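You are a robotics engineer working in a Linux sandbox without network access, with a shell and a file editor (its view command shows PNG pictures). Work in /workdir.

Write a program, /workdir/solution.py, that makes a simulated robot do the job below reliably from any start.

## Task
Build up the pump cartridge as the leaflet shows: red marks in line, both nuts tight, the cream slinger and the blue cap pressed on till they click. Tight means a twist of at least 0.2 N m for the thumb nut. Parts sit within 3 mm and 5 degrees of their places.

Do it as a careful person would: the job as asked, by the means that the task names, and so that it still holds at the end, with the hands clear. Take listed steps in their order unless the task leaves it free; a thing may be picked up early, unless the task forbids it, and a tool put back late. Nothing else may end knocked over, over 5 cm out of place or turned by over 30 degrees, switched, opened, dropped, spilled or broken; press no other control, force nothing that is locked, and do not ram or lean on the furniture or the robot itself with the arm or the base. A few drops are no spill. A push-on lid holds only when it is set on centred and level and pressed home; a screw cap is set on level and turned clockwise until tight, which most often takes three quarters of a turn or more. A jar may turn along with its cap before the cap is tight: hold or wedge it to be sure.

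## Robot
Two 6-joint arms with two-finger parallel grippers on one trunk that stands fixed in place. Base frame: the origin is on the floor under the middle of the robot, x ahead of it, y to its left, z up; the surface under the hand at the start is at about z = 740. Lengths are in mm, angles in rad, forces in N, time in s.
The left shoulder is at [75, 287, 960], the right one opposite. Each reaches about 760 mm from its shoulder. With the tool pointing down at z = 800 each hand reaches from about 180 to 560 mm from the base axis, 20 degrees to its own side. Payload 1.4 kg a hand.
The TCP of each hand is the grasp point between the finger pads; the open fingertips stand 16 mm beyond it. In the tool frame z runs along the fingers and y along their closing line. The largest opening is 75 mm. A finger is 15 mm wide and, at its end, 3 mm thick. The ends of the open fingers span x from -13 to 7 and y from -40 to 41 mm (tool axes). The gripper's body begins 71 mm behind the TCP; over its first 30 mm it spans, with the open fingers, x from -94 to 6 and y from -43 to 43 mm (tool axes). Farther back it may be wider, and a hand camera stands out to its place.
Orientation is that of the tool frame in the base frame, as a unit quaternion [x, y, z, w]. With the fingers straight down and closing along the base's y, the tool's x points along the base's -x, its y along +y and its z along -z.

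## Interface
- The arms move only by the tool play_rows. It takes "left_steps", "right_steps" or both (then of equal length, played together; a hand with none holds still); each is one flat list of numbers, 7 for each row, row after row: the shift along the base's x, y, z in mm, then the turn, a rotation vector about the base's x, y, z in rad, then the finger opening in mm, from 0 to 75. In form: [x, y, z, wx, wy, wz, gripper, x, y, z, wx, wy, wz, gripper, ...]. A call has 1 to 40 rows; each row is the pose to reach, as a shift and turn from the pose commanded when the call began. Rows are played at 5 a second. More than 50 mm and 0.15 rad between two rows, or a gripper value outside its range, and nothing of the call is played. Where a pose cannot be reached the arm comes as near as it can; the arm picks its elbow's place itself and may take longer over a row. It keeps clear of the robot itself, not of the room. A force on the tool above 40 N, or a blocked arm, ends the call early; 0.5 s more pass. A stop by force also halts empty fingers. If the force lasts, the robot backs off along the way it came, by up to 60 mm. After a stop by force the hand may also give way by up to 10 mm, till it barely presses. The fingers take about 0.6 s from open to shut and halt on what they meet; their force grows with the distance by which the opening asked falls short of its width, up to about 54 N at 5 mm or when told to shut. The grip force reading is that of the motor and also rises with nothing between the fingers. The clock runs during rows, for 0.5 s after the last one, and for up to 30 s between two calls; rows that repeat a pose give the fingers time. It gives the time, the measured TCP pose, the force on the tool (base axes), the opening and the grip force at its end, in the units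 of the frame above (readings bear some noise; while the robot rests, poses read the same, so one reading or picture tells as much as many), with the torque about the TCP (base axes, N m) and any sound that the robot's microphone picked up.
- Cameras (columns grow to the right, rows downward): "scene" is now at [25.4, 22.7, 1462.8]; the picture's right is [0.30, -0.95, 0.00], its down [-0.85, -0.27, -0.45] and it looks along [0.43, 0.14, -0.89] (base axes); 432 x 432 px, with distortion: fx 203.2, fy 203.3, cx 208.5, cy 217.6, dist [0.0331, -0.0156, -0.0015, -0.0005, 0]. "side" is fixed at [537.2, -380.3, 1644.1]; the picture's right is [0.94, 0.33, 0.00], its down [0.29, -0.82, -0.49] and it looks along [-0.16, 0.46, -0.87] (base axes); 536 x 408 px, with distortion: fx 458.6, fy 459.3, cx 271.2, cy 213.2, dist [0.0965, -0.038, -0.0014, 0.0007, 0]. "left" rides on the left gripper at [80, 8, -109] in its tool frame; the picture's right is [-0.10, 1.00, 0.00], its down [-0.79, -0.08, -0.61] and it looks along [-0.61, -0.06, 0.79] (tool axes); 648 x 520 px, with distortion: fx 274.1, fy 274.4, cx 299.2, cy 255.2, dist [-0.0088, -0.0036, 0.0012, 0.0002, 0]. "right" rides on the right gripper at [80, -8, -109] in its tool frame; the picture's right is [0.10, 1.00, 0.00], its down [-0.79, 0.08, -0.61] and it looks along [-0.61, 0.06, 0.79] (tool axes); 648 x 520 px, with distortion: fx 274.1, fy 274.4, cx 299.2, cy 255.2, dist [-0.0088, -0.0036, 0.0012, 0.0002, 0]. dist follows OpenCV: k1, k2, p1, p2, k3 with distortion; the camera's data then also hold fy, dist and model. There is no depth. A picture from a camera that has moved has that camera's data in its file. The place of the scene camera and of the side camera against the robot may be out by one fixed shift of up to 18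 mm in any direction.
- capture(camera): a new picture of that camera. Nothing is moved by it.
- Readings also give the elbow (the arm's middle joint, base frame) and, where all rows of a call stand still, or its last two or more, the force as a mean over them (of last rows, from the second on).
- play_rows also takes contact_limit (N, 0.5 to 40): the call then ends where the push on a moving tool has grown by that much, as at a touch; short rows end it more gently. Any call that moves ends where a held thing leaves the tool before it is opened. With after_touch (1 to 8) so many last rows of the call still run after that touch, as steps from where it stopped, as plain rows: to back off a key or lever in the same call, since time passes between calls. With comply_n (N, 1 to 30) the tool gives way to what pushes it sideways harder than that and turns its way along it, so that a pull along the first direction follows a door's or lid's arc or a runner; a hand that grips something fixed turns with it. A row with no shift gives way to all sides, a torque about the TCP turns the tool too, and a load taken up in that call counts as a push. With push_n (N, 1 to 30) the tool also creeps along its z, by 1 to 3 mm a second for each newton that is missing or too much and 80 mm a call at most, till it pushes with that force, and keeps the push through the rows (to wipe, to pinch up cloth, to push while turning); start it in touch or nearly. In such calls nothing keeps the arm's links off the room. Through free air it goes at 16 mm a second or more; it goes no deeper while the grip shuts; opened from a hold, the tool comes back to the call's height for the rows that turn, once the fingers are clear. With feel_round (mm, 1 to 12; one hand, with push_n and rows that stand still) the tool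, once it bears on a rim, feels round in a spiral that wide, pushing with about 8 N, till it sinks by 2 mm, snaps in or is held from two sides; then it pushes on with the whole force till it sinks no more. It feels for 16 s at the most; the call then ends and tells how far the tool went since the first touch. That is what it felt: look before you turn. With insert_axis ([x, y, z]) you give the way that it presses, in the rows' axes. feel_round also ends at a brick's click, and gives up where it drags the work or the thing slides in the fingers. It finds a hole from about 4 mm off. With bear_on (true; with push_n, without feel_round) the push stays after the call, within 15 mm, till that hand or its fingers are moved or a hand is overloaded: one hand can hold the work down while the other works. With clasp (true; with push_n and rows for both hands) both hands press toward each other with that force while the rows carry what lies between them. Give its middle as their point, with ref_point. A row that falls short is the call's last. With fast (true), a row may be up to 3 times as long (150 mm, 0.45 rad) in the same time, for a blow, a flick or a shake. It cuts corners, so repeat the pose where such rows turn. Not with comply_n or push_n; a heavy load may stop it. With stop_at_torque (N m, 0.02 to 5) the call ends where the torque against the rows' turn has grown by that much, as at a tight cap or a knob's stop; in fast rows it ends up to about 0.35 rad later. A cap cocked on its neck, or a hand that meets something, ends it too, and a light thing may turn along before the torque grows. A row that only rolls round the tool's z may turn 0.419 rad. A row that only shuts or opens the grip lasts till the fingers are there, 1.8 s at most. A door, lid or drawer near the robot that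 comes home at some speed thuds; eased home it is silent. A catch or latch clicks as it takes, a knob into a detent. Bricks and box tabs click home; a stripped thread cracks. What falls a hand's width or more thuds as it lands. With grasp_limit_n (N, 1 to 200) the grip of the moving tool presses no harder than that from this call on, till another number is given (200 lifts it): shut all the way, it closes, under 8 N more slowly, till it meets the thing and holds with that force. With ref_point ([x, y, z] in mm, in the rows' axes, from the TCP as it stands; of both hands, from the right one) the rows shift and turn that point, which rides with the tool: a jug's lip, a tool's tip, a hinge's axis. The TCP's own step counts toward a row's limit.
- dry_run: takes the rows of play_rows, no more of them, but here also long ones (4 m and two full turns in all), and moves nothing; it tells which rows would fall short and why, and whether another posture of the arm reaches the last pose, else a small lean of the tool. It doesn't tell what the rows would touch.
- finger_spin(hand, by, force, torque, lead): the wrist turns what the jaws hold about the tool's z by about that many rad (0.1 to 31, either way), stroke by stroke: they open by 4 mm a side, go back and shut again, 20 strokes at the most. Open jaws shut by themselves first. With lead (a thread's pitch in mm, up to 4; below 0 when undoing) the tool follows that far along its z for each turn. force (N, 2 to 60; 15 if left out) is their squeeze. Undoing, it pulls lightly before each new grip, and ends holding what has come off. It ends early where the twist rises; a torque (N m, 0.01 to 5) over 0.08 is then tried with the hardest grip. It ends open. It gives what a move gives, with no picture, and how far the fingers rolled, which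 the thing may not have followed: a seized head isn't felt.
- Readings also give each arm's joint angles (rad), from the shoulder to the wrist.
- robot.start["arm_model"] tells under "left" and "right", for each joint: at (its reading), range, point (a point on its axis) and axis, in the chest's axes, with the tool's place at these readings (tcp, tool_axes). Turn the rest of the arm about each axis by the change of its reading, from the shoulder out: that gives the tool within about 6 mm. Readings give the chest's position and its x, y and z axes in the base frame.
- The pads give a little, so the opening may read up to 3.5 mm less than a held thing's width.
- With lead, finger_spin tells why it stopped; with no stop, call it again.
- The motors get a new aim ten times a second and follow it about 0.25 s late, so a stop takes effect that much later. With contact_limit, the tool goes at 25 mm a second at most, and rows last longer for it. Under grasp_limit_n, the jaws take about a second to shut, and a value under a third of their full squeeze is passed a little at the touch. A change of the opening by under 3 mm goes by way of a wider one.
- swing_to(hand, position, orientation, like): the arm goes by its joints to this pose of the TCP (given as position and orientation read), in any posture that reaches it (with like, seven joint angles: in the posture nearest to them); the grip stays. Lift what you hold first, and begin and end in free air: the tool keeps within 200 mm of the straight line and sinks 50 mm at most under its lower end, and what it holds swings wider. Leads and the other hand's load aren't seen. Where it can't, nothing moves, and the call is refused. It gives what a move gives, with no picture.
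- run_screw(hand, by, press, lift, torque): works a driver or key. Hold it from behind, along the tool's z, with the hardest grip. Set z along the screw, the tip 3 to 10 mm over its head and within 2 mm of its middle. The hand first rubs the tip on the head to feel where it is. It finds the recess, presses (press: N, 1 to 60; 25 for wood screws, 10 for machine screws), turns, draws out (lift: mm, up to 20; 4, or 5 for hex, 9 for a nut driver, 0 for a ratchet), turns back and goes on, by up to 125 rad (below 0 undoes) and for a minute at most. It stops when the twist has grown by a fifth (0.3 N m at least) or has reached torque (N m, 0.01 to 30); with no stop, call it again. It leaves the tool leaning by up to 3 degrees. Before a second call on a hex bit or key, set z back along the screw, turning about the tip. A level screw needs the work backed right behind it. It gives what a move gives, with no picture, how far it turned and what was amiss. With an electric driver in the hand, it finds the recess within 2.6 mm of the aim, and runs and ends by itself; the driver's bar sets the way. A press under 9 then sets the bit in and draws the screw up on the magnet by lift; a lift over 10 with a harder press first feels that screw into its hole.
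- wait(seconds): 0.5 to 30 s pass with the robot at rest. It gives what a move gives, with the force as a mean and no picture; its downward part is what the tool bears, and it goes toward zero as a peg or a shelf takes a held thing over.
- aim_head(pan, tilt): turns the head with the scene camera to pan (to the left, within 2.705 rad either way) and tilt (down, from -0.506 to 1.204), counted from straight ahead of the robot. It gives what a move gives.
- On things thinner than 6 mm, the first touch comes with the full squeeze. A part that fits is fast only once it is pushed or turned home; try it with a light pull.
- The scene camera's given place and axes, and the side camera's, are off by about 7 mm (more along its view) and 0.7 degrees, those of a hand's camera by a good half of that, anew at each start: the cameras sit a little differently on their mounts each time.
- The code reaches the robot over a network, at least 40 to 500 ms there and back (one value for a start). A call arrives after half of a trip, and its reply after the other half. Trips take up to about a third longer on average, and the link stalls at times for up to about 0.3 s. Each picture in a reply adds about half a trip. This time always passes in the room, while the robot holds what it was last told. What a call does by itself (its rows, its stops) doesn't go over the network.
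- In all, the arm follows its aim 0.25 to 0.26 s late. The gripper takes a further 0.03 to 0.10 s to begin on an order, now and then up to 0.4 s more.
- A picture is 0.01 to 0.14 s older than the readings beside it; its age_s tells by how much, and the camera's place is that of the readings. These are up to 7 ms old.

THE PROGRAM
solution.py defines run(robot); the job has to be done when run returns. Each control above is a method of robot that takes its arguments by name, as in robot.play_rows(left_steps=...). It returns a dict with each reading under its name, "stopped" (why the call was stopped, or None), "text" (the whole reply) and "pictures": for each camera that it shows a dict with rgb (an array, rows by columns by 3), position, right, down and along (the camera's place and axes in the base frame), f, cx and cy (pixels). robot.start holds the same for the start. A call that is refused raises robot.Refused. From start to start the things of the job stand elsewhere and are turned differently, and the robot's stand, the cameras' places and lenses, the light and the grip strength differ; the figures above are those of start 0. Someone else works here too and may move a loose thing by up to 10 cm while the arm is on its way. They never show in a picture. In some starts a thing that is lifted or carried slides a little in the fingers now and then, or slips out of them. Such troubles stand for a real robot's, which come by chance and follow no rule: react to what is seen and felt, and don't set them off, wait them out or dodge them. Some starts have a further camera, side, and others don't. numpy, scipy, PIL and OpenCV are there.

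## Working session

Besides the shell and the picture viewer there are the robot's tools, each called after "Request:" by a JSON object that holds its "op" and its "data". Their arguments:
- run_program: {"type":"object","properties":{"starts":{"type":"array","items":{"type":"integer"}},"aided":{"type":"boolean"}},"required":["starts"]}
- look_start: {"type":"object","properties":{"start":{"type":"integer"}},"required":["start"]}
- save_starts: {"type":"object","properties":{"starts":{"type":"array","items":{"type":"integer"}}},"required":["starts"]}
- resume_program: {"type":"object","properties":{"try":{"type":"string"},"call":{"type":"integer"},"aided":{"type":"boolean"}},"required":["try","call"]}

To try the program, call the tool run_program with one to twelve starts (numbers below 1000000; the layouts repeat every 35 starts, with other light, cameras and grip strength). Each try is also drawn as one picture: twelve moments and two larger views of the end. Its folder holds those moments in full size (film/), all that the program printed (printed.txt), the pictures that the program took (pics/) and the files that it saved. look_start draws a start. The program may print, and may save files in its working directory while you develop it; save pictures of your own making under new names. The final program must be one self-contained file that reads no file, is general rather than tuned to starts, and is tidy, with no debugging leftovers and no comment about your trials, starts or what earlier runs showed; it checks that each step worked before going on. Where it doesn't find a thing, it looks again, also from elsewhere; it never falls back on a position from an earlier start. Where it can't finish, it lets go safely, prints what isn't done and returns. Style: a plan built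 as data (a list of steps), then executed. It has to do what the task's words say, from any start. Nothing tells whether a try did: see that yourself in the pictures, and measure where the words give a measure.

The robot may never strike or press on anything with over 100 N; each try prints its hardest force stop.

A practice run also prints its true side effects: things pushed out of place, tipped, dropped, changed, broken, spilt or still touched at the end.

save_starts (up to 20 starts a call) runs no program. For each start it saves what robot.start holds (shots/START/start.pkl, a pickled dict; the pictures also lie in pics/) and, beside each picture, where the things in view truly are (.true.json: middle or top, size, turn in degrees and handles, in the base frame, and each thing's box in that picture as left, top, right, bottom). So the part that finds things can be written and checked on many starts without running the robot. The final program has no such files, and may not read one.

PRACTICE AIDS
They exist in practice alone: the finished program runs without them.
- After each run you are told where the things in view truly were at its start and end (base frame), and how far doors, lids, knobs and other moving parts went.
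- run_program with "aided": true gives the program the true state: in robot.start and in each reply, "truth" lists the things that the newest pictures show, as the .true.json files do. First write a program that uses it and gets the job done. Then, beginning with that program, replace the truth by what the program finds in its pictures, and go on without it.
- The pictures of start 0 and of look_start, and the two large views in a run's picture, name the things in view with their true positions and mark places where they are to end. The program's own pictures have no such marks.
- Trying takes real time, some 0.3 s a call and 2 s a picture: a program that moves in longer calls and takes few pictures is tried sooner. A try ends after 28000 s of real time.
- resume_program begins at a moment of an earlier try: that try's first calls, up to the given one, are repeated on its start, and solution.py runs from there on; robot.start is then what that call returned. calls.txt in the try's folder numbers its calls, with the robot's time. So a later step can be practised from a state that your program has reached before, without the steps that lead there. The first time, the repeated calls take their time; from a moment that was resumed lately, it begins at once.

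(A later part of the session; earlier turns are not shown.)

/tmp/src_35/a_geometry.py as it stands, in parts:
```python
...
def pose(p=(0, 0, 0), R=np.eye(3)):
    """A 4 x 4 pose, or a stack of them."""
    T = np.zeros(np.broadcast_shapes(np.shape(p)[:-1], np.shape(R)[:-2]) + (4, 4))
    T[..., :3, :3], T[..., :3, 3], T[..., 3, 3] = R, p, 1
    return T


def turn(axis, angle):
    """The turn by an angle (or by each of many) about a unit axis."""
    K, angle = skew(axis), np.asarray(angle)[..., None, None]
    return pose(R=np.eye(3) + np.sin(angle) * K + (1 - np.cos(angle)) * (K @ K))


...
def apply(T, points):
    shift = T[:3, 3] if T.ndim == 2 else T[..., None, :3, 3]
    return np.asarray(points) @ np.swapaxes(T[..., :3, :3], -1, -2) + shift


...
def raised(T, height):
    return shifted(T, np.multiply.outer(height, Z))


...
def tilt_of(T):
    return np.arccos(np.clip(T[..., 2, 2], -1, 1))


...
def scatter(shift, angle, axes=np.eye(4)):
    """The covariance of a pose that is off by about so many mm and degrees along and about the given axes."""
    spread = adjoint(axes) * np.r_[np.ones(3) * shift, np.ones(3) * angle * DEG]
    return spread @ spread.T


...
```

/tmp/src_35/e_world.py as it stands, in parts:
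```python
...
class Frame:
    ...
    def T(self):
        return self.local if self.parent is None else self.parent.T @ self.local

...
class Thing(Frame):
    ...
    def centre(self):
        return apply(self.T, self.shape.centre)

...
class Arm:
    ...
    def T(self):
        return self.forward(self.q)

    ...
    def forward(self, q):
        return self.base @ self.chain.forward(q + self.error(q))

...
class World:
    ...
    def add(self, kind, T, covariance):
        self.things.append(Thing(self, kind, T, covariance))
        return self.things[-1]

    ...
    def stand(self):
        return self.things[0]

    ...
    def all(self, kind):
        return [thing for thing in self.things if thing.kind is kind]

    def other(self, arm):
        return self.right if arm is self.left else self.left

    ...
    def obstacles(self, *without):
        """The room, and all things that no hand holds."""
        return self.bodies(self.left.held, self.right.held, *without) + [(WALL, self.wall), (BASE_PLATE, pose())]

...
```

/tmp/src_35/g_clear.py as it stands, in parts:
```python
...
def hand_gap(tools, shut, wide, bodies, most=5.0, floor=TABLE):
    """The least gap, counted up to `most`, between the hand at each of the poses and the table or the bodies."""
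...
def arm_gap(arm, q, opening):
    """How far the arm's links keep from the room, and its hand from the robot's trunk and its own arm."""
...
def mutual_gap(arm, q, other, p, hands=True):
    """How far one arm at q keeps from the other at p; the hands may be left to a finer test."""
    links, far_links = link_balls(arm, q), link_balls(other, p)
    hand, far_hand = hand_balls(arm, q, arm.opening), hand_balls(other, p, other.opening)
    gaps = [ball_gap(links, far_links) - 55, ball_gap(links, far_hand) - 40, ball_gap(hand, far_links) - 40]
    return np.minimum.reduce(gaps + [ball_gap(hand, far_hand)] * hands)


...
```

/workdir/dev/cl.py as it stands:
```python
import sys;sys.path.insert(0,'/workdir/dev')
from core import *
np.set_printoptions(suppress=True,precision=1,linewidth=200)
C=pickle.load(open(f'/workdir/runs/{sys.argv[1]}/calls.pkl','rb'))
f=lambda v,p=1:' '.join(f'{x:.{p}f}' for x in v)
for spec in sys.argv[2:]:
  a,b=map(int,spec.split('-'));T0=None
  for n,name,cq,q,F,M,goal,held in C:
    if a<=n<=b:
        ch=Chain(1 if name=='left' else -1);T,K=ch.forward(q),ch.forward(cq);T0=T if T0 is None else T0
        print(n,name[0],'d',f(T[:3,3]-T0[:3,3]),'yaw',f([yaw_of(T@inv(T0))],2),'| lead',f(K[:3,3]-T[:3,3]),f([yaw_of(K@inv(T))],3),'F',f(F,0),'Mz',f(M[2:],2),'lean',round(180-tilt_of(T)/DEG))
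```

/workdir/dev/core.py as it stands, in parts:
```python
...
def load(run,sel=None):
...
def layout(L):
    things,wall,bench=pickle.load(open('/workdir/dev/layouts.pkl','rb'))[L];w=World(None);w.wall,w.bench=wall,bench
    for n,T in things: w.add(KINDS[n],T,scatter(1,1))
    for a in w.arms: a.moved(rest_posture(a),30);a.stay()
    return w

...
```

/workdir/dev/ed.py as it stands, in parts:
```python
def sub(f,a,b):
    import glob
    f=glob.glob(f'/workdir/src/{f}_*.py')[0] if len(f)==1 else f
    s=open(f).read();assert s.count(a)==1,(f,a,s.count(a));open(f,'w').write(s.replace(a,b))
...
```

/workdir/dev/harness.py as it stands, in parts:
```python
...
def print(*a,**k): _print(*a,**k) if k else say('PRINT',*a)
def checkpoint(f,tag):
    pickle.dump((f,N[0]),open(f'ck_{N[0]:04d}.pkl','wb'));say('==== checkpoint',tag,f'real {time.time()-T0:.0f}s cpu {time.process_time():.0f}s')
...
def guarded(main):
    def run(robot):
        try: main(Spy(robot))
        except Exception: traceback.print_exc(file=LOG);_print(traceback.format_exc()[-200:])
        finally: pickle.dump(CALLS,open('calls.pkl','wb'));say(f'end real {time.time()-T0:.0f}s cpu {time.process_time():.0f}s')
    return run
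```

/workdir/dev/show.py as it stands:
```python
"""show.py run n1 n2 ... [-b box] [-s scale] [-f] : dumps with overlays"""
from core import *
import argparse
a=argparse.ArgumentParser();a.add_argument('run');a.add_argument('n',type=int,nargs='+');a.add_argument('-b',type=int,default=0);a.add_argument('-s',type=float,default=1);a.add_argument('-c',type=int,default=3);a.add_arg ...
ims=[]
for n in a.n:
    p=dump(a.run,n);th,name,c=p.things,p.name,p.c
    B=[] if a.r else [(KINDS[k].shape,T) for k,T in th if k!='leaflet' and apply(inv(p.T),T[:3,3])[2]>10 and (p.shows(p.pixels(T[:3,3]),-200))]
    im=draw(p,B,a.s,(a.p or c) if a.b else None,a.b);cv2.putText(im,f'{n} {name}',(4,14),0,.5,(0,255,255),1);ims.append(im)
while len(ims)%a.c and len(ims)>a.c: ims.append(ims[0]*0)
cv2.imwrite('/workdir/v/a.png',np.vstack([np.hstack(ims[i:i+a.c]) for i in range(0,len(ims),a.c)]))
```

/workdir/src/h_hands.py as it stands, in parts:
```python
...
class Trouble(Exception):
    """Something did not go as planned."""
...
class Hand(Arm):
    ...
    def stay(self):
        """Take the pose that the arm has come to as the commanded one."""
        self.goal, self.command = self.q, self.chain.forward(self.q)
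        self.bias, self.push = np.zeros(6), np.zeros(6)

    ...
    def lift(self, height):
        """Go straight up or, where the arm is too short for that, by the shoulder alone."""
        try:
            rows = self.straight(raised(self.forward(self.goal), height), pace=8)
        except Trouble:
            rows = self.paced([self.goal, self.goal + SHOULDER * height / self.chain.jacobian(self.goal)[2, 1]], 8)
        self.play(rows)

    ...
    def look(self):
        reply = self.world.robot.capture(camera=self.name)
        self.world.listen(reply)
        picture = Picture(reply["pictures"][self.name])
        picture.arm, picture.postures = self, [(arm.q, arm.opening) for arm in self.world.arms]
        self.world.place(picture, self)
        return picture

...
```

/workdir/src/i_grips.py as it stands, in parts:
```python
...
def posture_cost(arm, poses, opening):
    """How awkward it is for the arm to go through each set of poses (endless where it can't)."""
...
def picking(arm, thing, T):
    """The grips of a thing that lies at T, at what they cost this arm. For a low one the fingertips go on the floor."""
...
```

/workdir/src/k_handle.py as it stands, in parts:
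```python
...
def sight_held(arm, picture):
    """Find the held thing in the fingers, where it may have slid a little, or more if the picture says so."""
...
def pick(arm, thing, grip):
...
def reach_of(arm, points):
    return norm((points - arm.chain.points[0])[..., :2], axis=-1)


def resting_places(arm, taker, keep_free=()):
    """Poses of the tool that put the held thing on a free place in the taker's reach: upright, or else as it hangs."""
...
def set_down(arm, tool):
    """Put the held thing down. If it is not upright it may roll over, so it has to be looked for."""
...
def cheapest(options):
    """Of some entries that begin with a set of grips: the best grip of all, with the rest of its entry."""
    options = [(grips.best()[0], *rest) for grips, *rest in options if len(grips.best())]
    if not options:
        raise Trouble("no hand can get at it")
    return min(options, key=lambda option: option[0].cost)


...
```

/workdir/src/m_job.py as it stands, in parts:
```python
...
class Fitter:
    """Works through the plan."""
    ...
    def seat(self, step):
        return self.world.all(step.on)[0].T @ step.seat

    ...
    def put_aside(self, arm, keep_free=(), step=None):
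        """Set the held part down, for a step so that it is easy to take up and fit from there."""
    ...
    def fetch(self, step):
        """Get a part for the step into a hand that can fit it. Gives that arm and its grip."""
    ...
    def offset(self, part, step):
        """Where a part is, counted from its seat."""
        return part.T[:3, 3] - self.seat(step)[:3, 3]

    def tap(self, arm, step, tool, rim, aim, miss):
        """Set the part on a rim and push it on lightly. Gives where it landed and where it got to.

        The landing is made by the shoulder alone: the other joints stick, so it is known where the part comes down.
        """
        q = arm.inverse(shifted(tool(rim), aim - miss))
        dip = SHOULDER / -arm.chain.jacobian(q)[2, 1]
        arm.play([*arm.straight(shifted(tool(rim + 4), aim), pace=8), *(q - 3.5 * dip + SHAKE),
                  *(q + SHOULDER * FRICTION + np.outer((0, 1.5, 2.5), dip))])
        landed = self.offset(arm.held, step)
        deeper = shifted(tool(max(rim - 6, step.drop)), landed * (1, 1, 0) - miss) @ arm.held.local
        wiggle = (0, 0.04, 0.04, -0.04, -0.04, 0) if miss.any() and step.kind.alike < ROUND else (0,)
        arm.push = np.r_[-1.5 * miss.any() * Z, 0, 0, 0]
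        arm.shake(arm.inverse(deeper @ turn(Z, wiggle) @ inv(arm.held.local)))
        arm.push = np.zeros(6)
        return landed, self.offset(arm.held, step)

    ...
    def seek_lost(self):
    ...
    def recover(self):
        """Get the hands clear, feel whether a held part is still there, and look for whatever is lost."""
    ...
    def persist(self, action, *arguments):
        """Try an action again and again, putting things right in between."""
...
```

```bash
cd /workdir/dev; python cl.py 035_start269 343-346; python cl.py 035_start269 433-435; python cl.py 035_start279 456-459; python cl.py 035_start272 478-481; python cl.py 035_start277 461-464; cat > /tmp/t.py <<'E'
import sys;sys.path.insert(0,'/workdir/dev')
from core import *
s,g,P=pickle.load(open('/workdir/runs/035_start269/stop_0345.pkl','rb'))
print(np.round(g,2),s.forward(g)[:3,3].round(1),180-tilt_of(s.forward(g))/DEG)
for q in P[:12]: print(s.forward(q)[:3,3].round(1),np.round(q,3))
print(s.T[:3,3],s.q,s.force,s.held.T[:3,3],s.world.all(SHORT_ROTOR)[0].T[:3,3])
o=s.world.other(s);print(mutual_gap(s,s.q,o,o.q,False),hand_gap(s.T[None],4,4,s.world.obstacles()),arm_gap(s,s.q,4))
E
python /tmp/t.py; grep -n "def room" -B3 -A12 ../src/e_world.py
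```

```text
344 l d 0.0 0.0 0.0 yaw 0.00 | lead -6.2 4.2 -21.6 0.003 F -14 3 18 Mz 0.05 lean 40
345 l d -0.3 0.1 -11.0 yaw -0.00 | lead 0.0 0.0 0.0 0.000 F -1 0 1 Mz -0.01 lean 39
346 l d -0.4 0.1 -11.1 yaw -0.00 | lead 0.2 -0.0 0.2 0.000 F -2 -0 1 Mz 0.02 lean 39
435 r d 0.0 0.0 0.0 yaw 0.00 | lead 0.7 0.3 3.9 -0.000 F 1 2 0 Mz -0.02 lean 17
456 l d 0.0 0.0 0.0 yaw 0.00 | lead -4.2 -0.9 1.0 -0.003 F 4 0 0 Mz -0.06 lean 0
457 r d 170.8 -228.6 -68.1 yaw -1.40 | lead -0.2 1.6 -3.2 -0.001 F -7 -6 -2 Mz 0.05 lean 15
459 r d 171.7 -229.2 -65.3 yaw -1.40 | lead -0.2 0.8 -2.1 0.000 F 1 0 -1 Mz -0.02 lean 15
478 r d 0.0 0.0 0.0 yaw 0.00 | lead -2.9 -0.4 1.8 -0.000 F 0 -1 1 Mz 0.02 lean 0
479 l d 138.3 184.2 -138.0 yaw -2.88 | lead 3.9 -3.3 10.3 0.005 F 1 -2 -0 Mz 0.01 lean 8
481 l d -0.5 567.6 3.9 yaw -0.01 | lead 2.1 -2.3 7.5 0.012 F 2 -1 1 Mz -0.02 lean 2
462 l d 0.0 0.0 0.0 yaw 0.00 | lead 0.6 0.3 0.7 -0.002 F 0 1 0 Mz -0.01 lean 12
464 l d 5.0 -8.1 36.8 yaw 0.00 | lead 0.8 -1.0 3.4 -0.001 F -2 2 -1 Mz -0.04 lean 13
[ 0.47 -0.06  2.57  0.01  1.81  0.32] [341.9 192.2 840.4] 36.31642166810403
[347.7 188.8 839.8] [ 0.47 -0.04  2.57 -0.03  1.81  0.32]
[351.7 184.9 841.1] [ 0.48 -0.02  2.53 -0.    1.83  0.34]
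[343.9 192.4 838.6] [ 0.46 -0.07  2.6  -0.05  1.8   0.31]
[351.2 185.4 840.9] [ 0.48 -0.03  2.54 -0.01  1.82  0.33]
[344.5 191.8 838.8] [ 0.46 -0.06  2.59 -0.04  1.8   0.31]
[350.6 186.  840.7] [ 0.47 -0.03  2.54 -0.01  1.82  0.33]
[345.1 191.3 839. ] [ 0.46 -0.06  2.59 -0.04  1.8   0.31]
[350.  186.6 840.5] [ 0.47 -0.03  2.55 -0.01  1.82  0.33]
[345.7 190.7 839.2] [ 0.46 -0.06  2.58 -0.04  1.81  0.31]
[349.4 187.2 840.4] [ 0.47 -0.04  2.55 -0.02  1.82  0.33]
[346.3 190.2 839.4] [ 0.46 -0.05  2.58 -0.03  1.81  0.32]
[347.7 188.8 839.8] [ 0.47 -0.04  2.57 -0.03  1.81  0.32]
[346.97 188.96 846.32] [ 0.48 -0.07  2.55  0.01  1.83  0.32] [-0.9  0.1  1.3] [354.41 188.98 822.84] [367.11 189.86 806.38]
35.8907959927615 [-0.43] 18.619823365975968
128-        """The posture in which an arm with no errors would have its tool where this one has it at q."""
129-        return self.chain.inverse(self.forward(q))
130-
131:    def room(self, q):
132-        return np.minimum(self.chain.room(q), self.chain.room(self.true_posture(q)))
133-
134-    def motion(self):
135-        T, base = self.T, self.base
136-        joints = np.kron(np.eye(2), T[:3, :3].T @ base[:3, :3]) @ self.chain.jacobian(self.q + self.error(self.q))
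137-        J = np.zeros((6, len(self.world.P)))
138-        J[:, self.columns] = np.hstack([adjoint(inv(T) @ base @ pose(self.chain.points[0])), joints,
139-                                        joints * (self.q - MID_POSTURE), joints * self.weight(self.q), joints])
140-        return J
141-
142-    def correct(self, d):
143-        self.errors += d
```

```bash
cd /workdir/dev; python cl.py 035_start269 336-358; W=150 ./lg 035_start269 337 360 | grep -v " see "; python show.py '035*269' 342 343 -b 130 -s 2
```

```text
336 l d 0.0 0.0 0.0 yaw 0.00 | lead 0.8 -0.1 -0.3 0.003 F 0 0 -0 Mz -0.03 lean 39
337 l d -0.6 1.8 26.2 yaw 0.00 | lead 1.6 -1.8 3.3 0.002 F 0 0 -1 Mz -0.02 lean 39
338 l d 81.9 192.2 135.1 yaw 2.33 | lead 0.8 0.9 0.3 0.005 F 0 -2 1 Mz 0.00 lean 40
340 l d 83.6 192.3 95.1 yaw 2.34 | lead -1.8 1.8 -6.6 0.004 F -3 0 5 Mz 0.03 lean 41
341 r d 174.8 126.1 147.5 yaw -3.09 | lead -1.4 1.2 -3.3 0.006 F -0 -0 1 Mz -0.02 lean 46
344 l d 83.9 192.1 93.4 yaw 2.34 | lead -6.2 4.2 -21.6 0.003 F -14 3 18 Mz 0.05 lean 40
345 l d 83.6 192.1 82.4 yaw 2.34 | lead 0.0 0.0 0.0 0.000 F -1 0 1 Mz -0.01 lean 39
346 l d 83.5 192.1 82.3 yaw 2.34 | lead 0.2 -0.0 0.2 0.000 F -2 -0 1 Mz 0.02 lean 39
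347 l d 82.6 192.7 127.1 yaw 2.34 | lead 1.4 -0.7 3.7 0.001 F -1 -0 -1 Mz -0.01 lean 39
348 r d 39.1 -275.4 190.6 yaw 2.44 | lead -3.2 -1.8 2.0 -0.002 F 2 0 1 Mz -0.01 lean 1
349 l d 81.4 193.0 132.1 yaw 2.34 | lead -0.4 0.5 2.3 0.005 F -1 -1 -0 Mz -0.01 lean 39
351 l d 80.4 194.1 86.4 yaw 2.34 | lead 0.5 0.1 2.2 0.002 F -0 1 0 Mz -0.03 lean 39
352 r d 189.0 134.2 150.2 yaw -2.83 | lead -1.1 0.6 -4.0 0.005 F 5 3 0 Mz 0.02 lean 51
355 l d 79.9 193.1 78.0 yaw 2.35 | lead -0.6 1.1 0.1 0.001 F -0 1 -3 Mz -0.06 lean 38
356 l d 80.0 193.9 76.7 yaw 2.35 | lead -0.1 -0.6 1.0 -0.001 F 0 0 -1 Mz -0.02 lean 39
357 l d 80.0 193.9 76.7 yaw 2.35 | lead 0.1 0.0 1.2 0.001 F 0 -0 -0 Mz 0.03 lean 39
358 l d 79.8 194.0 76.8 yaw 2.35 | lead 0.3 -0.1 1.1 0.000 F 0 -1 0 Mz 0.00 lean 39
 343 line_up [1.0s]
 345 !! play_rows stopped in row 7 (left hand): the force on the tool passed its limit at 40 N (the readings are from after the stop); the commanded p
 345 tap TROUBLE stopped in row 7 (left hand): the force on the tool passed its limit at 40 N (the readings are from after the stop); the commanded po
 345 lower TROUBLE stopped in row 7 (left hand): the force on the tool passed its limit at 40 N (the readings are from after the stop); the commanded 
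 345 PRINT trying again: stopped in row 7 (left hand): the force on the tool passed its limit at 40 N (the readings are from after the stop); the comm
 346 Hand.back_off 
 347 Hand.back_off 
 354 line_up 
 356 tap 15.5 aim [0 0] [-1.2 0 11.6] [-0.9 0.5 10.3] F [0.2 0 -0.6] 
 356 lower [-0.9 0.5 10.3] lean 37 left 
```

View /workdir/v/a.png

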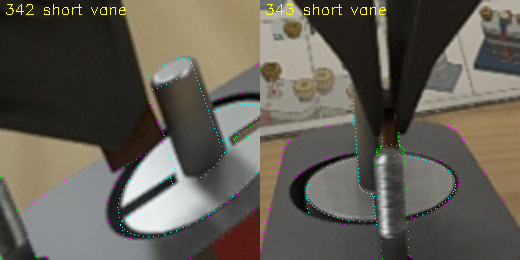

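```bash
cd /workdir/dev; for a in "269 428 434" "272 478 480" "277 458 463" "279 455 458"; do set -- $a; W=150 ./lg 035_start$1 $2 $3 | grep "see . washer"; echo; done; python - <<'E'
from core import *
for r,n in (('269',434),('272',480),('277',463),('279',458)):
    C=pickle.load(open(f'/workdir/runs/035_start{r}/calls.pkl','rb'))
    for c in [c for c in C if c[0]<=n][-2:]: print(r,c[0],c[1],np.round(c[3],2))
E
grep -n "def sight" -A32 ../src/e_world.py | head -60; grep -n "def fit" -A48 ../src/d_vision.py
```

```text
 430 see r washer q=0.56 n=141 d=140 [-0.5 -0.1 0.2 0.3 -3.5 0]
 434 see l washer q=0.00 n=0 d=210 [0 0 0 0 0 0]
 434 see r washer q=0.49 n=141 d=140 [0.1 0 0.4 0.2 -1.7 0]

 480 see l washer q=0.48 n=160 d=187 [-1.9 -0.4 0.2 -0.6 3.9 0.9]

 461 see l washer q=0.51 n=162 d=180 [-0.5 0.6 -0.7 0.3 1.5 0]
 463 see l washer q=0.52 n=194 d=151 [0.1 0 0.8 1.3 0 -0.4]

 458 see r washer q=0.60 n=128 d=148 [0.4 -0.3 -0.6 -3 -5.3 -0.1]

269 431 right [ 1.23  1.22  0.42  1.4   1.86 -1.88]
269 432 left [-0.43  0.56  2.13  0.99  0.93 -0.22]
272 478 right [0.05 0.06 1.85 1.23 1.57 0.05]
272 479 left [ 0.92  1.16  0.71  1.19  1.69 -1.97]
277 460 left [ 1.08  1.25  0.55  1.26  1.78 -1.93]
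277 462 left [ 1.06  1.33  0.49  1.24  1.76 -1.95]
279 456 left [0.05 0.06 1.84 1.24 1.57 0.05]
279 457 right [0.56 1.09 0.59 1.37 1.32 1.98]
239:    def sight(self, picture, arm, frame, shape, least=0.45):
240-        """Find a shape where the picture should show it and, if it is there, learn from that."""
241-        self.place(picture, arm)
242-        T = frame.T
243-        J = frame.motion() - adjoint(inv(T) @ picture.T) @ arm.camera.motion()
244-        prior = J @ self.P @ J.T + scatter(0.08, 0.08)
245-        doubt = np.sqrt(np.trace(prior[:3, :3]) + shape.radius ** 2 * np.trace(prior[3:, 3:]))
246-        view = View(picture, apply(T, shape.centre), shape.radius + 2 * doubt, self.bodies(frame))
247-        view.screens = [screen for screen in view.screens if not np.allclose(screen[1], inv(T))]
248-        motion = view.outline(shape, T)[4]
249-        if len(motion) < 8:
250-            return Fit(T, np.zeros((6, 6)), 0, 0)
251-        reach = 2.5 * np.sqrt(np.percentile(((motion @ prior) * motion).sum(1), 80))
252-        guesses = [T]
253-        if reach > 3:
254-            turns = (0,) if reach < 15 else (0, -4, 4, -8, 8)
255-            guesses += [nudged(shape, turned, prior, [view], [view.slide(shape, turned, min(reach, 70))[0]])
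256-                        for turned in T @ turn(Z, np.array(turns) * DEG)]
257-        fit = max((align(shape, T, prior, [view], min(reach, 3 + reach / 5), T=guess) for guess in guesses),
258-                  key=lambda fit: fit.matched)
259-        d = untwist(inv(T) @ fit.T)
260-        pull = np.linalg.solve(prior, d)
261-        if d @ pull > 40:
262-            fit.matched = 0
263-        if fit.quality >= least:
264-            self.learn(J, pull, np.linalg.solve(np.eye(6) + fit.information @ prior, fit.information))
265-            self.place(picture, arm)
266-        return fit
```

```bash
cd /workdir/dev; python - <<'E'
from ed import *
sub('m','''        landed = self.offset(arm.held, step)
        deeper''','''        landed = self.offset(arm.held, step)
        if landed[2] > rim + 3 and arm.force[2] > 10:
            arm.stay()
            raise Trouble(f"something is in the way of the {step.kind.name}")
        deeper''')
E
grep -n "def stay" -A4 ../src/h_hands.py; sed -n '/^def seek(/,$p' ../src/j_survey.py; grep -n "^def \|^class " ../src/j_survey.py ../src/f_find.py
```

```text
39:    def stay(self):
40-        """Take the pose that the arm has come to as the commanded one."""
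41-        self.goal, self.command = self.q, self.chain.forward(self.q)
42-        self.bias, self.push = np.zeros(6), np.zeros(6)
43-
def seek(world, kind, point):
    """Look for a part round the place where it was last, in ever wider circles."""
    kinds, = [kinds for kinds in LOOSE_PARTS if kind in kinds]
    point, count = np.r_[point[:2], TABLE + 15], len(world.all(kind))
    find_nested(world, kind, [])
    for diameter in kind.size[0] + np.array([60, 220]):
        pictures = len(world.all(kind)) == count and close_looks(world, point, diameter, (75, 50, 50))
        if pictures:
            find_loose(world, kinds, pictures, within(point, diameter / 2 + 20), 0.3)
../src/j_survey.py:15:def sweep(world):
../src/j_survey.py:29:def replay(world, pictures):
../src/j_survey.py:42:def common_rays(pictures):
../src/j_survey.py:55:def learn_wrist(arm, pictures):
../src/j_survey.py:75:def find_fixture(world, kind, pictures, area):
../src/j_survey.py:88:def by_nearness(world, point):
../src/j_survey.py:93:def follow_tray(world, picture, tray):
../src/j_survey.py:104:def sight_fixtures(world, picture, point):
../src/j_survey.py:112:def close_looks(world, point, diameter, elevations=(75, 40, 40)):
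../src/j_survey.py:128:def work_area(world):
../src/j_survey.py:136:def find_loose(world, kinds, pictures, area=True, least=0.18):
../src/j_survey.py:178:def find_fixtures(world, pictures):
../src/j_survey.py:202:def find_nested(world, kind, pictures):
../src/j_survey.py:218:def find_parts(world, pictures):
../src/j_survey.py:225:def within(point, radius):
../src/j_survey.py:229:def seek_stand(world):
../src/j_survey.py:241:def seek(world, kind, point):
../src/f_find.py:9:def widened(mask, by):
../src/f_find.py:14:def tint(picture):
../src/f_find.py:26:def likeness(tints, colour):
../src/f_find.py:30:def from_above(pictures, height, value, bodies=(), unseen=0.0):
../src/f_find.py:43:def bench_outline(pictures):
../src/f_find.py:52:def pale_wood(tints):
../src/f_find.py:57:def spots(kind, pictures, bodies, area):
../src/f_find.py:80:def attitudes(kind, upright):
../src/f_find.py:95:def best_views(pictures, centre, radius, bodies, count):
../src/f_find.py:114:def gap_below(shape, T, bodies):
../src/f_find.py:120:def floor_under(points, bodies):
../src/f_find.py:131:def near(bodies, centre, radius):
../src/f_find.py:135:def showing(points, normal, pictures, bodies):
../src/f_find.py:146:def redness(kind, T, pictures, bodies):
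../src/f_find.py:156:def hollowness(_, T, pictures, bodies):
../src/f_find.py:169:def way_round(kind, T, pictures, bodies):
../src/f_find.py:178:class Finding:
../src/f_find.py:188:def recognise(guesses, prior, pictures, bodies, loose=True):
../src/f_find.py:225:def identify(kinds, spot, pictures, bodies, off=6.0):
```

```bash
cd /workdir/dev; python - <<'E'
from ed import *
sub('m','''            arm.stay()
            raise Trouble(f"something''','''            arm.bias = np.zeros(6)
            raise Trouble(f"something''')
E
cat > x2.py <<'E'
ATTEMPTS=3;LIMIT[0]=1900
def main(robot):
    f=Fitter(robot);w=f.world;rng=np.random.default_rng(int(os.getcwd().split('start')[-1]))
    f.persist(f.survey);say('found',len(w.things));checkpoint(f,'survey')
    def topple(kind,attempt):
        f.seek_lost()
        if not w.holder:
            g,a,t=cheapest((picking(a,t,t.T),a,t) for a in w.arms for t in w.all(kind) if not t.fitted)
            if tilt_of(t.T)>1: return
            pick(a,t,g)
        a=w.holder;t=a.held;keep=t.local
        for tool in islice(resting_places(a,a),int(rng.integers(0,24)),None):
            c=apply(tool@t.local,t.shape.centre)
            for k in range(20):
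                y=rng.uniform(0,7);T=raised(pose(c)@turn(np.array([np.cos(y),np.sin(y),0]),0.75)@pose(-c)@tool,12)
                if np.isfinite(posture_cost(a,[T[None],raised(T,60)[None]],np.array([30.])))[0] and hand_gap(T[None],4,30,w.obstacles())[0]>4.5 and tilt_of(T)>2.2:
                    set_down(a,T);return
    kinds=[CAP,VALVE,SHORT_VANE]*2;kinds=kinds[int(rng.integers(3)):]+kinds[:2]
    for kind in kinds[:5]:
        try:
            f.persist(topple,kind);f.seek_lost()
            k=max(k for k,s in enumerate(PLAN) if s.kind is kind);st=PLAN[k];ghosts=[]
            hidden=[t for t in w.all(kind) if tilt_of(t.T)<1]
            for t in hidden: t.fitted=True
            for s in PLAN[:k]:
                if s.kind is kind: continue
                t=w.add(s.kind,f.seat(s),scatter(1,1));t.fitted=True;w.things.insert(1,w.things.pop());ghosts.append(t)
            say('TOPPLED',kind.name,[(t.centre.round(),round(tilt_of(t.T)/DEG)) for t in w.all(kind) if not t.fitted],ab(kind))
            def get(attempt):
                f.wishes={};return f.fetch(st)
            try:
                a,g=f.persist(get);a.lift(30);sight_held(a,a.look());say('GOT',kind.name,a.name,a.opening,round(tilt_of(a.held.T)/DEG),ab(kind))
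            finally:
                w.things=[t for t in w.things if t not in ghosts]
                for t in hidden: t.fitted=False
            f.put_aside(a)
        except TimeUp: raise
        except Exception as e:
            say('GAVE UP',kind.name,repr(e));traceback.print_exc(file=LOG)
            with suppress(Trouble):
                f.recover()
                if w.holder: f.put_aside(w.holder)
        checkpoint(f,'0 '+kind.name)
run=guarded(main)
E
sed -i "s/'x1'/'x2'/" ../solution.py; sed -n '/^class World/,/def bodies/p' ../src/e_world.py; python - <<'E'
from core import *
print([(L,int(min(reach_of(a,layout(L).stand.centre) for a in layout(L).arms))) for L in range(35)])
E
```

```text
class World:
    """A Kalman filter over the errors of both arms and the poses of all things found."""

    def __init__(self, robot):
        self.arms = self.left, self.right = Hand(self, "left"), Hand(self, "right")
        self.robot, self.wall, self.bench, self.lost, self.misses, self.clicks = robot, flat(0, -425, 0), None, [], [], 0
        self.start_afresh()

    def start_afresh(self):
        self.P, self.owners, self.things = np.zeros((0, 0)), [], []
        for arm in self.arms:
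            arm.enrol()

    def enrol(self, owner, covariance):
        columns = slice(len(self.P), len(self.P) + len(covariance))
        self.P = np.pad(self.P, (0, len(covariance)))
        self.P[columns, columns] = covariance
        self.owners.append(owner)
        return columns

    def add(self, kind, T, covariance):
        self.things.append(Thing(self, kind, T, covariance))
        return self.things[-1]

    def lose(self, thing):
        """Note that a thing has to be looked for again."""
        self.lost.append((thing.kind, thing.centre))
        if thing.kind is not STAND:
            self.things.remove(thing)

    def listen(self, reply):
        """Count the parts that are heard to snap in, less those that pop out again."""
        for line in reply["text"].splitlines():
            if line.startswith("heard"):
                self.clicks = max(self.clicks + line.count("snap") - line.count("pop"), 0)

    @property
    def stand(self):
        return self.things[0]

    @property
    def holder(self):
        """The arm that holds something, if any."""
        return next((arm for arm in self.arms if arm.held), None)

    def all(self, kind):
        return [thing for thing in self.things if thing.kind is kind]

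    def other(self, arm):
        return self.right if arm is self.left else self.left

    def bodies(self, *without):
[(0, 406), (1, 544), (2, 405), (3, 520), (4, 574), (5, 468), (6, 442), (7, 614), (8, 449), (9, 534), (10, 480), (11, 515), (12, 482), (13, 375), (14, 599), (15, 551), (16, 460), (17, 412), (18, 547), (19, 538), (20, 359), (21, 494), (22, 368), (23, 416), (24, 328), (25, 250), (26, 358), (27, 465), (28, 318), (29, 468), (30, 456), (31, 550), (32, 370), (33, 378), (34, 518)]
```

Request:
{"op": "run_program", "data": {"starts": [312,305,293,302,313,280,297,288], "aided": true}}

```text
start 312: the program ran to its end; ended at 988 s after 344 calls; force stops 0; side effects: none; picture: runs/036_start312/film.png
truly, at the start (base frame, mm): cartridge stand middle [427.0, 248.0, 794.0], turned 104.0 degrees; thick stator ring middle [310.0, 450.0, 766.0], turned 156.0 degrees; middle plate middle [397.0, 624.0, 760.0], turned -147.0 degrees; thin stator ring middle [275.0, 573.0, 762.0], turned -96.0 degrees; end cover middle [522.0, 508.0, 761.0], turned 48.0 degrees; tall rotor middle [553.0, 321.0, 766.0], turned 79.0 degrees; short rotor middle [572.0, 614.0, 770.0], turned -75.0 degrees; long vane middle [354.0, 21.0, 760.0], turned -94.0 degrees; short vane middle [253.0, 233.0, 748.0], turned -32.0 degrees; dowel pin middle [418.0, 16.0, 759.0], turned -94.0 degrees; clamp washer middle [410.0, -94.0, 764.0], turned -94.0 degrees; long vane middle [350.0, -34.0, 760.0], turned -94.0 degrees; short vane middle [336.0, 89.0, 746.0], turned 108.0 degrees; dowel pin middle [414.0, -39.0, 759.0], turned -94.0 degrees; clamp washer middle [406.0, -148.0, 764.0], turned -94.0 degrees; bearing bush middle [644.0, -137.0, 748.0], turned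 -97.0 degrees
truly, at the end (base frame, mm): cartridge stand middle [427.0, 248.0, 794.0], turned 104.0 degrees; thick stator ring middle [310.0, 450.0, 766.0], turned 156.0 degrees; middle plate middle [397.0, 624.0, 760.0], turned -147.0 degrees; thin stator ring middle [275.0, 573.0, 762.0], turned -96.0 degrees; end cover middle [522.0, 508.0, 761.0], turned 48.0 degrees; tall rotor middle [553.0, 321.0, 766.0], turned 79.0 degrees; short rotor middle [572.0, 614.0, 770.0], turned -75.0 degrees; long vane middle [354.0, 21.0, 760.0], turned -94.0 degrees; short vane middle [318.0, 241.0, 746.0], turned 95.0 degrees; dowel pin middle [418.0, 16.0, 759.0], turned -94.0 degrees; clamp washer middle [410.0, -94.0, 764.0], turned -94.0 degrees; long vane middle [350.0, -34.0, 760.0], turned -94.0 degrees; short vane middle [258.0, 94.0, 748.0], turned -60.0 degrees; dowel pin middle [414.0, -39.0, 759.0], turned -94.0 degrees; clamp washer middle [406.0, -148.0, 764.0], turned -94.0 degrees; bearing bush middle [644.0, -137.0, 748.0], turned -97.0 degrees

start 305: the program ran to its end; ended at 1238 s after 409 calls; force stops 1, the hardest at 40 N; side effects: none; picture: runs/036_start305/film.png
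truly, at the start (base frame, mm): cartridge stand middle [274.0, 170.0, 794.0], turned -6.0 degrees; thick stator ring middle [256.0, 300.0, 751.0], turned -12.0 degrees; middle plate middle [445.0, 618.0, 754.0], turned -109.0 degrees; thin stator ring middle [290.0, 570.0, 763.0], turned -97.0 degrees; end cover middle [490.0, 174.0, 746.0], turned 6.0 degrees; tall rotor middle [425.0, 85.0, 766.0], turned -174.0 degrees; short rotor middle [487.0, 424.0, 777.0], turned 23.0 degrees; long vane middle [281.0, -40.0, 760.0], turned -90.0 degrees; short vane middle [517.0, 104.0, 748.0], turned 136.0 degrees; dowel pin middle [346.0, -40.0, 759.0], turned -90.0 degrees; clamp washer middle [346.0, -150.0, 764.0], turned -90.0 degrees; long vane middle [281.0, -95.0, 760.0], turned -90.0 degrees; short vane middle [539.0, -152.0, 748.0], turned 116.0 degrees; dowel pin middle [346.0, -95.0, 759.0], turned -90.0 degrees; clamp washer middle [346.0, -205.0, 764.0], turned -90.0 degrees; bearing bush middle [389.0, 166.0, 748.0], turned -127.0 degrees
truly, at the end (base frame, mm): cartridge stand middle [274.0, 170.0, 794.0], turned -6.0 degrees; thick stator ring middle [256.0, 300.0, 751.0], turned -11.0 degrees; middle plate middle [446.0, 618.0, 754.0], turned -108.0 degrees; thin stator ring middle [290.0, 570.0, 763.0], turned -97.0 degrees; end cover middle [490.0, 174.0, 746.0], turned 6.0 degrees; tall rotor middle [425.0, 85.0, 766.0], turned -174.0 degrees; short rotor middle [488.0, 424.0, 777.0], turned 23.0 degrees; long vane middle [281.0, -40.0, 760.0], turned -90.0 degrees; short vane middle [302.0, 438.0, 763.0], turned -135.0 degrees; dowel pin middle [346.0, -40.0, 759.0], turned -90.0 degrees; clamp washer middle [346.0, -150.0, 764.0], turned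 -90.0 degrees; long vane middle [281.0, -95.0, 760.0], turned -90.0 degrees; dowel pin middle [346.0, -95.0, 759.0], turned -90.0 degrees; clamp washer middle [346.0, -205.0, 764.0], turned -90.0 degrees; bearing bush middle [389.0, 166.0, 748.0], turned -127.0 degrees; exhaust valve middle [385.0, 362.0, 765.0], turned 136.0 degrees

start 293: the program ran to its end; ended at 1301 s after 487 calls; force stops 0; side effects: none; picture: runs/036_start293/film.png
truly, at the start (base frame, mm): cartridge stand middle [419.0, 189.0, 794.0], turned -179.0 degrees; thick stator ring middle [565.0, 560.0, 766.0], turned 22.0 degrees; middle plate middle [393.0, 517.0, 760.0], turned -148.0 degrees; thin stator ring middle [263.0, 591.0, 757.0], turned -90.0 degrees; end cover middle [340.0, 399.0, 761.0], turned 0.0 degrees; tall rotor middle [292.0, 228.0, 766.0], turned 38.0 degrees; short rotor middle [549.0, 375.0, 777.0], turned -106.0 degrees; long vane middle [331.0, -40.0, 760.0], turned -90.0 degrees; short vane middle [665.0, -174.0, 748.0], turned 52.0 degrees; dowel pin middle [396.0, -40.0, 759.0], turned -90.0 degrees; clamp washer middle [396.0, -150.0, 764.0], turned -90.0 degrees; long vane middle [331.0, -95.0, 760.0], turned -90.0 degrees; short vane middle [489.0, 96.0, 748.0], turned 65.0 degrees; dowel pin middle [396.0, -95.0, 759.0], turned -90.0 degrees; clamp washer middle [396.0, -205.0, 764.0], turned -90.0 degrees; bearing bush middle [263.0, -6.0, 748.0], turned 147.0 degrees
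truly, at the end (base frame, mm): cartridge stand middle [419.0, 189.0, 794.0], turned -179.0 degrees; thick stator ring middle [565.0, 560.0, 766.0], turned 22.0 degrees; middle plate middle [393.0, 517.0, 760.0], turned -148.0 degrees; thin stator ring middle [263.0, 591.0, 757.0], turned -90.0 degrees; end cover middle [340.0, 399.0, 761.0], turned 0.0 degrees; tall rotor middle [292.0, 228.0, 766.0], turned 38.0 degrees; short rotor middle [549.0, 375.0, 777.0], turned -106.0 degrees; long vane middle [331.0, -40.0, 760.0], turned -90.0 degrees; short vane middle [665.0, -174.0, 748.0], turned 52.0 degrees; dowel pin middle [396.0, -40.0, 759.0], turned -90.0 degrees; clamp washer middle [396.0, -150.0, 764.0], turned -90.0 degrees; long vane middle [331.0, -95.0, 760.0], turned -90.0 degrees; dowel pin middle [396.0, -95.0, 759.0], turned -90.0 degrees; clamp washer middle [396.0, -205.0, 764.0], turned -90.0 degrees; bearing bush middle [263.0, -6.0, 748.0], turned 147.0 degrees; exhaust valve middle [327.0, 73.0, 750.0], turned 25.0 degrees

start 302: the program ran to its end; ended at 1202 s after 420 calls; force stops 0; side effects: none; picture: runs/036_start302/film.png
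truly, at the start (base frame, mm): cartridge stand middle [392.0, 139.0, 794.0], turned 105.0 degrees; thick stator ring middle [416.0, 515.0, 766.0], turned 30.0 degrees; middle plate middle [669.0, 542.0, 753.0], turned -40.0 degrees; thin stator ring middle [587.0, 271.0, 763.0], turned -82.0 degrees; end cover middle [496.0, 343.0, 761.0], turned -99.0 degrees; tall rotor middle [302.0, 417.0, 766.0], turned 150.0 degrees; short rotor middle [549.0, 483.0, 777.0], turned 110.0 degrees; long vane middle [381.0, -90.0, 760.0], turned -90.0 degrees; short vane middle [608.0, -28.0, 748.0], turned 151.0 degrees; dowel pin middle [446.0, -90.0, 759.0], turned -90.0 degrees; clamp washer middle [446.0, -200.0, 764.0], turned -90.0 degrees; long vane middle [381.0, -145.0, 760.0], turned -90.0 degrees; short vane middle [319.0, -101.0, 748.0], turned -167.0 degrees; dowel pin middle [446.0, -145.0, 759.0], turned -90.0 degrees; clamp washer middle [446.0, -255.0, 764.0], turned -90.0 degrees; bearing bush middle [520.0, 71.0, 748.0], turned -10.0 degrees
truly, at the end (base frame, mm):

start 313: the program ran to its end; ended at 1092 s after 405 calls; force stops 0; side effects: none; picture: runs/036_start313/film.png
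truly, at the start (base frame, mm): cartridge stand middle [408.0, 150.0, 794.0], turned -145.0 degrees; thick stator ring middle [350.0, 463.0, 766.0], turned 158.0 degrees; middle plate middle [487.0, 590.0, 745.0], turned 159.0 degrees; thin stator ring middle [334.0, 577.0, 758.0], turned 159.0 degrees; end cover middle [549.0, 341.0, 761.0], turned 173.0 degrees; tall rotor middle [549.0, 191.0, 766.0], turned -141.0 degrees; short rotor middle [658.0, 488.0, 762.0], turned 65.0 degrees; long vane middle [386.0, -120.0, 760.0], turned -87.0 degrees; dowel pin middle [451.0, -117.0, 759.0], turned -87.0 degrees; clamp washer middle [456.0, -227.0, 764.0], turned -87.0 degrees; long vane middle [388.0, -175.0, 760.0], turned -87.0 degrees; short vane middle [369.0, -362.0, 748.0], turned 125.0 degrees; dowel pin middle [453.0, -172.0, 759.0], turned -87.0 degrees; clamp washer middle [458.0, -281.0, 764.0], turned -87.0 degrees; bearing bush middle [534.0, 9.0, 748.0], turned 36.0 degrees; exhaust valve middle [449.0, -25.0, 750.0], turned -110.0 degrees
truly, at the end (base frame, mm): cartridge stand middle [408.0, 150.0, 794.0], turned -145.0 degrees; thick stator ring middle [350.0, 463.0, 766.0], turned 158.0 degrees; middle plate middle [487.0, 590.0, 745.0], turned 159.0 degrees; thin stator ring middle [334.0, 577.0, 758.0], turned 159.0 degrees; end cover middle [549.0, 341.0, 761.0], turned 173.0 degrees; tall rotor middle [549.0, 191.0, 766.0], turned -141.0 degrees; short rotor middle [658.0, 488.0, 762.0], turned 65.0 degrees; long vane middle [386.0, -120.0, 760.0], turned -87.0 degrees; short vane middle [659.0, 62.0, 748.0], turned 126.0 degrees; dowel pin middle [451.0, -117.0, 759.0], turned -87.0 degrees; clamp washer middle [456.0, -227.0, 764.0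], turned -87.0 degrees; long vane middle [388.0, -175.0, 760.0], turned -87.0 degrees; dowel pin middle [453.0, -172.0, 759.0], turned -87.0 degrees; clamp washer middle [458.0, -281.0, 764.0], turned -87.0 degrees; bearing bush middle [534.0, 9.0, 748.0], turned 36.0 degrees; exhaust valve middle [173.0, 37.0, 53.0], turned 138.0 degrees

start 280: the program ran to its end; ended at 707 s after 261 calls; force stops 0; side effects: none; picture: runs/036_start280/film.png
truly, at the start (base frame, mm): cartridge stand middle [396.0, 71.0, 794.0], turned -15.0 degrees; thick stator ring middle [267.0, 303.0, 766.0], turned -92.0 degrees; middle plate middle [440.0, 534.0, 754.0], turned 21.0 degrees; thin stator ring middle [281.0, 512.0, 760.0], turned -12.0 degrees; end cover middle [402.0, 312.0, 761.0], turned -94.0 degrees; tall rotor middle [585.0, 510.0, 766.0], turned 71.0 degrees; short rotor middle [502.0, 404.0, 777.0], turned 86.0 degrees; long vane middle [298.0, -101.0, 760.0], turned -93.0 degrees; short vane middle [619.0, -187.0, 748.0], turned 14.0 degrees; dowel pin middle [363.0, -105.0, 759.0], turned -93.0 degrees; clamp washer middle [357.0, -215.0, 764.0], turned -93.0 degrees; long vane middle [295.0, -156.0, 760.0], turned -93.0 degrees; short vane middle [224.0, -186.0, 748.0], turned 10.0 degrees; dowel pin middle [360.0, -160.0, 759.0], turned -93.0 degrees; clamp washer middle [354.0, -269.0, 764.0], turned -93.0 degrees; bearing bush middle [262.0, 91.0, 748.0], turned 19.0 degrees
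truly, at the end (base frame, mm): cartridge stand middle [396.0, 71.0, 794.0], turned -15.0 degrees; thick stator ring middle [267.0, 303.0, 766.0], turned -92.0 degrees; middle plate middle [440.0, 534.0, 754.0], turned 21.0 degrees; thin stator ring middle [281.0, 512.0, 760.0], turned -12.0 degrees; end cover middle [402.0, 312.0, 761.0], turned -94.0 degrees; tall rotor middle [585.0, 510.0, 766.0], turned 71.0 degrees; short rotor middle [502.0, 404.0, 777.0], turned 86.0 degrees; long vane middle [298.0, -101.0, 760.0], turned -93.0 degrees; short vane middle [619.0, -187.0, 748.0], turned 14.0 degrees; dowel pin middle [363.0, -105.0, 759.0], turned -93.0 degrees; clamp washer middle [357.0, -215.0, 764.0], turned -93.0 degrees; long vane middle [295.0, -156.0, 760.0], turned -93.0 degrees; short vane middle [355.0, -427.0, 746.0], turned 135.0 degrees; dowel pin middle [360.0, -160.0, 759.0], turned -93.0 degrees; clamp washer middle [354.0, -269.0, 764.0], turned -93.0 degrees; bearing bush middle [262.0, 91.0, 748.0], turned 19.0 degrees

start 297: the program ran to its end; ended at 1165 s after 379 calls; force stops 0; side effects: none; picture: runs/036_start297/film.png
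truly, at the start (base frame, mm): cartridge stand middle [472.0, 263.0, 794.0], turned 8.0 degrees; thick stator ring middle [298.0, 222.0, 751.0], turned -94.0 degrees; middle plate middle [407.0, 651.0, 760.0], turned 106.0 degrees; thin stator ring middle [258.0, 586.0, 756.0], turned -83.0 degrees; end cover middle [529.0, 470.0, 761.0], turned -99.0 degrees; tall rotor middle [284.0, 483.0, 764.0], turned -3.0 degrees; short rotor middle [580.0, 612.0, 770.0], turned -35.0 degrees; long vane middle [331.0, 10.0, 760.0], turned -90.0 degrees; short vane middle [412.0, 137.0, 748.0], turned -27.0 degrees; dowel pin middle [396.0, 10.0, 759.0], turned -90.0 degrees; clamp washer middle [396.0, -100.0, 764.0], turned -90.0 degrees; long vane middle [331.0, -45.0, 760.0], turned -90.0 degrees; short vane middle [267.0, -203.0, 748.0], turned 175.0 degrees; dowel pin middle [396.0, -45.0, 759.0], turned -90.0 degrees; clamp washer middle [396.0, -155.0, 764.0], turned -90.0 degrees; bearing bush middle [261.0, -80.0, 748.0], turned -12.0 degrees
truly, at the end (base frame, mm): cartridge stand middle [472.0, 263.0, 794.0], turned 8.0 degrees; thick stator ring middle [298.0, 222.0, 751.0], turned -94.0 degrees; middle plate middle [407.0, 652.0, 760.0], turned 106.0 degrees; thin stator ring middle [258.0, 586.0, 756.0], turned -83.0 degrees; end cover middle [530.0, 471.0, 761.0], turned -99.0 degrees; tall rotor middle [283.0, 484.0, 764.0], turned -1.0 degrees; short rotor middle [581.0, 612.0, 770.0], turned -35.0 degrees; long vane middle [331.0, 10.0, 760.0], turned -90.0 degrees; dowel pin middle [396.0, 10.0, 759.0], turned -90.0 degrees; clamp washer middle [396.0, -100.0, 764.0], turned -90.0 degrees; long vane middle [331.0, -45.0, 760.0], turned -90.0 degrees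; short vane middle [267.0, -203.0, 748.0], turned 175.0 degrees; dowel pin middle [396.0, -45.0, 759.0], turned -90.0 degrees; clamp washer middle [396.0, -155.0, 764.0], turned -90.0 degrees; bearing bush middle [261.0, -80.0, 748.0], turned -12.0 degrees; exhaust valve middle [302.0, 110.0, 747.0], turned 92.0 degrees

start 288: the program ran to its end; ended at 1360 s after 472 calls; force stops 0; side effects: none; picture: runs/036_start288/film.png
truly, at the start (base frame, mm): cartridge stand middle [478.0, 135.0, 794.0], turned -112.0 degrees; thick stator ring middle [362.0, 346.0, 766.0], turned 14.0 degrees; middle plate middle [352.0, 513.0, 760.0], turned 15.0 degrees; thin stator ring middle [253.0, 615.0, 757.0], turned 105.0 degrees; end cover middle [483.0, 358.0, 761.0], turned 4.0 degrees; tall rotor middle [274.0, 158.0, 766.0], turned -154.0 degrees; short rotor middle [204.0, 354.0, 769.0], turned 135.0 degrees; long vane middle [280.0, -37.0, 760.0], turned -86.0 degrees; short vane middle [354.0, -342.0, 748.0], turned -145.0 degrees; dowel pin middle [345.0, -32.0, 759.0], turned -86.0 degrees; clamp washer middle [352.0, -142.0, 764.0], turned -86.0 degrees; long vane middle [284.0, -91.0, 760.0], turned -86.0 degrees; short vane middle [254.0, -258.0, 748.0], turned 139.0 degrees; dowel pin middle [349.0, -87.0, 759.0], turned -86.0 degrees; clamp washer middle [356.0, -197.0, 764.0], turned -86.0 degrees; bearing bush middle [207.0, -152.0, 748.0], turned 83.0 degrees
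truly, at the end (base frame, mm): cartridge stand middle [478.0, 135.0, 794.0], turned -112.0 degrees; thick stator ring middle [362.0, 346.0, 766.0], turned 14.0 degrees; middle plate middle [352.0, 513.0, 760.0], turned 15.0 degrees; thin stator ring middle [253.0, 616.0, 757.0], turned 105.0 degrees; end cover middle [483.0, 358.0, 761.0], turned 4.0 degrees; tall rotor middle [274.0, 158.0, 766.0], turned -154.0 degrees; short rotor middle [204.0, 354.0, 769.0], turned 135.0 degrees; long vane middle [280.0, -37.0, 760.0], turned -86.0 degrees; short vane middle [255.0, 62.0, 742.0], turned 180.0 degrees; dowel pin middle [345.0, -32.0, 759.0], turned -86.0 degrees; clamp washer middle [352.0, -142.0, 764.0], turned -86.0 degrees; long vane middle [284.0, -91.0, 760.0], turned -86.0 degrees; short vane middle [254.0, -258.0, 748.0], turned 139.0 degrees; dowel pin middle [349.0, -87.0, 759.0], turned -86.0 degrees; clamp washer middle [356.0, -197.0, 764.0], turned -86.0 degrees; bearing bush middle [207.0, -152.0, 748.0], turned 83.0 degrees
```

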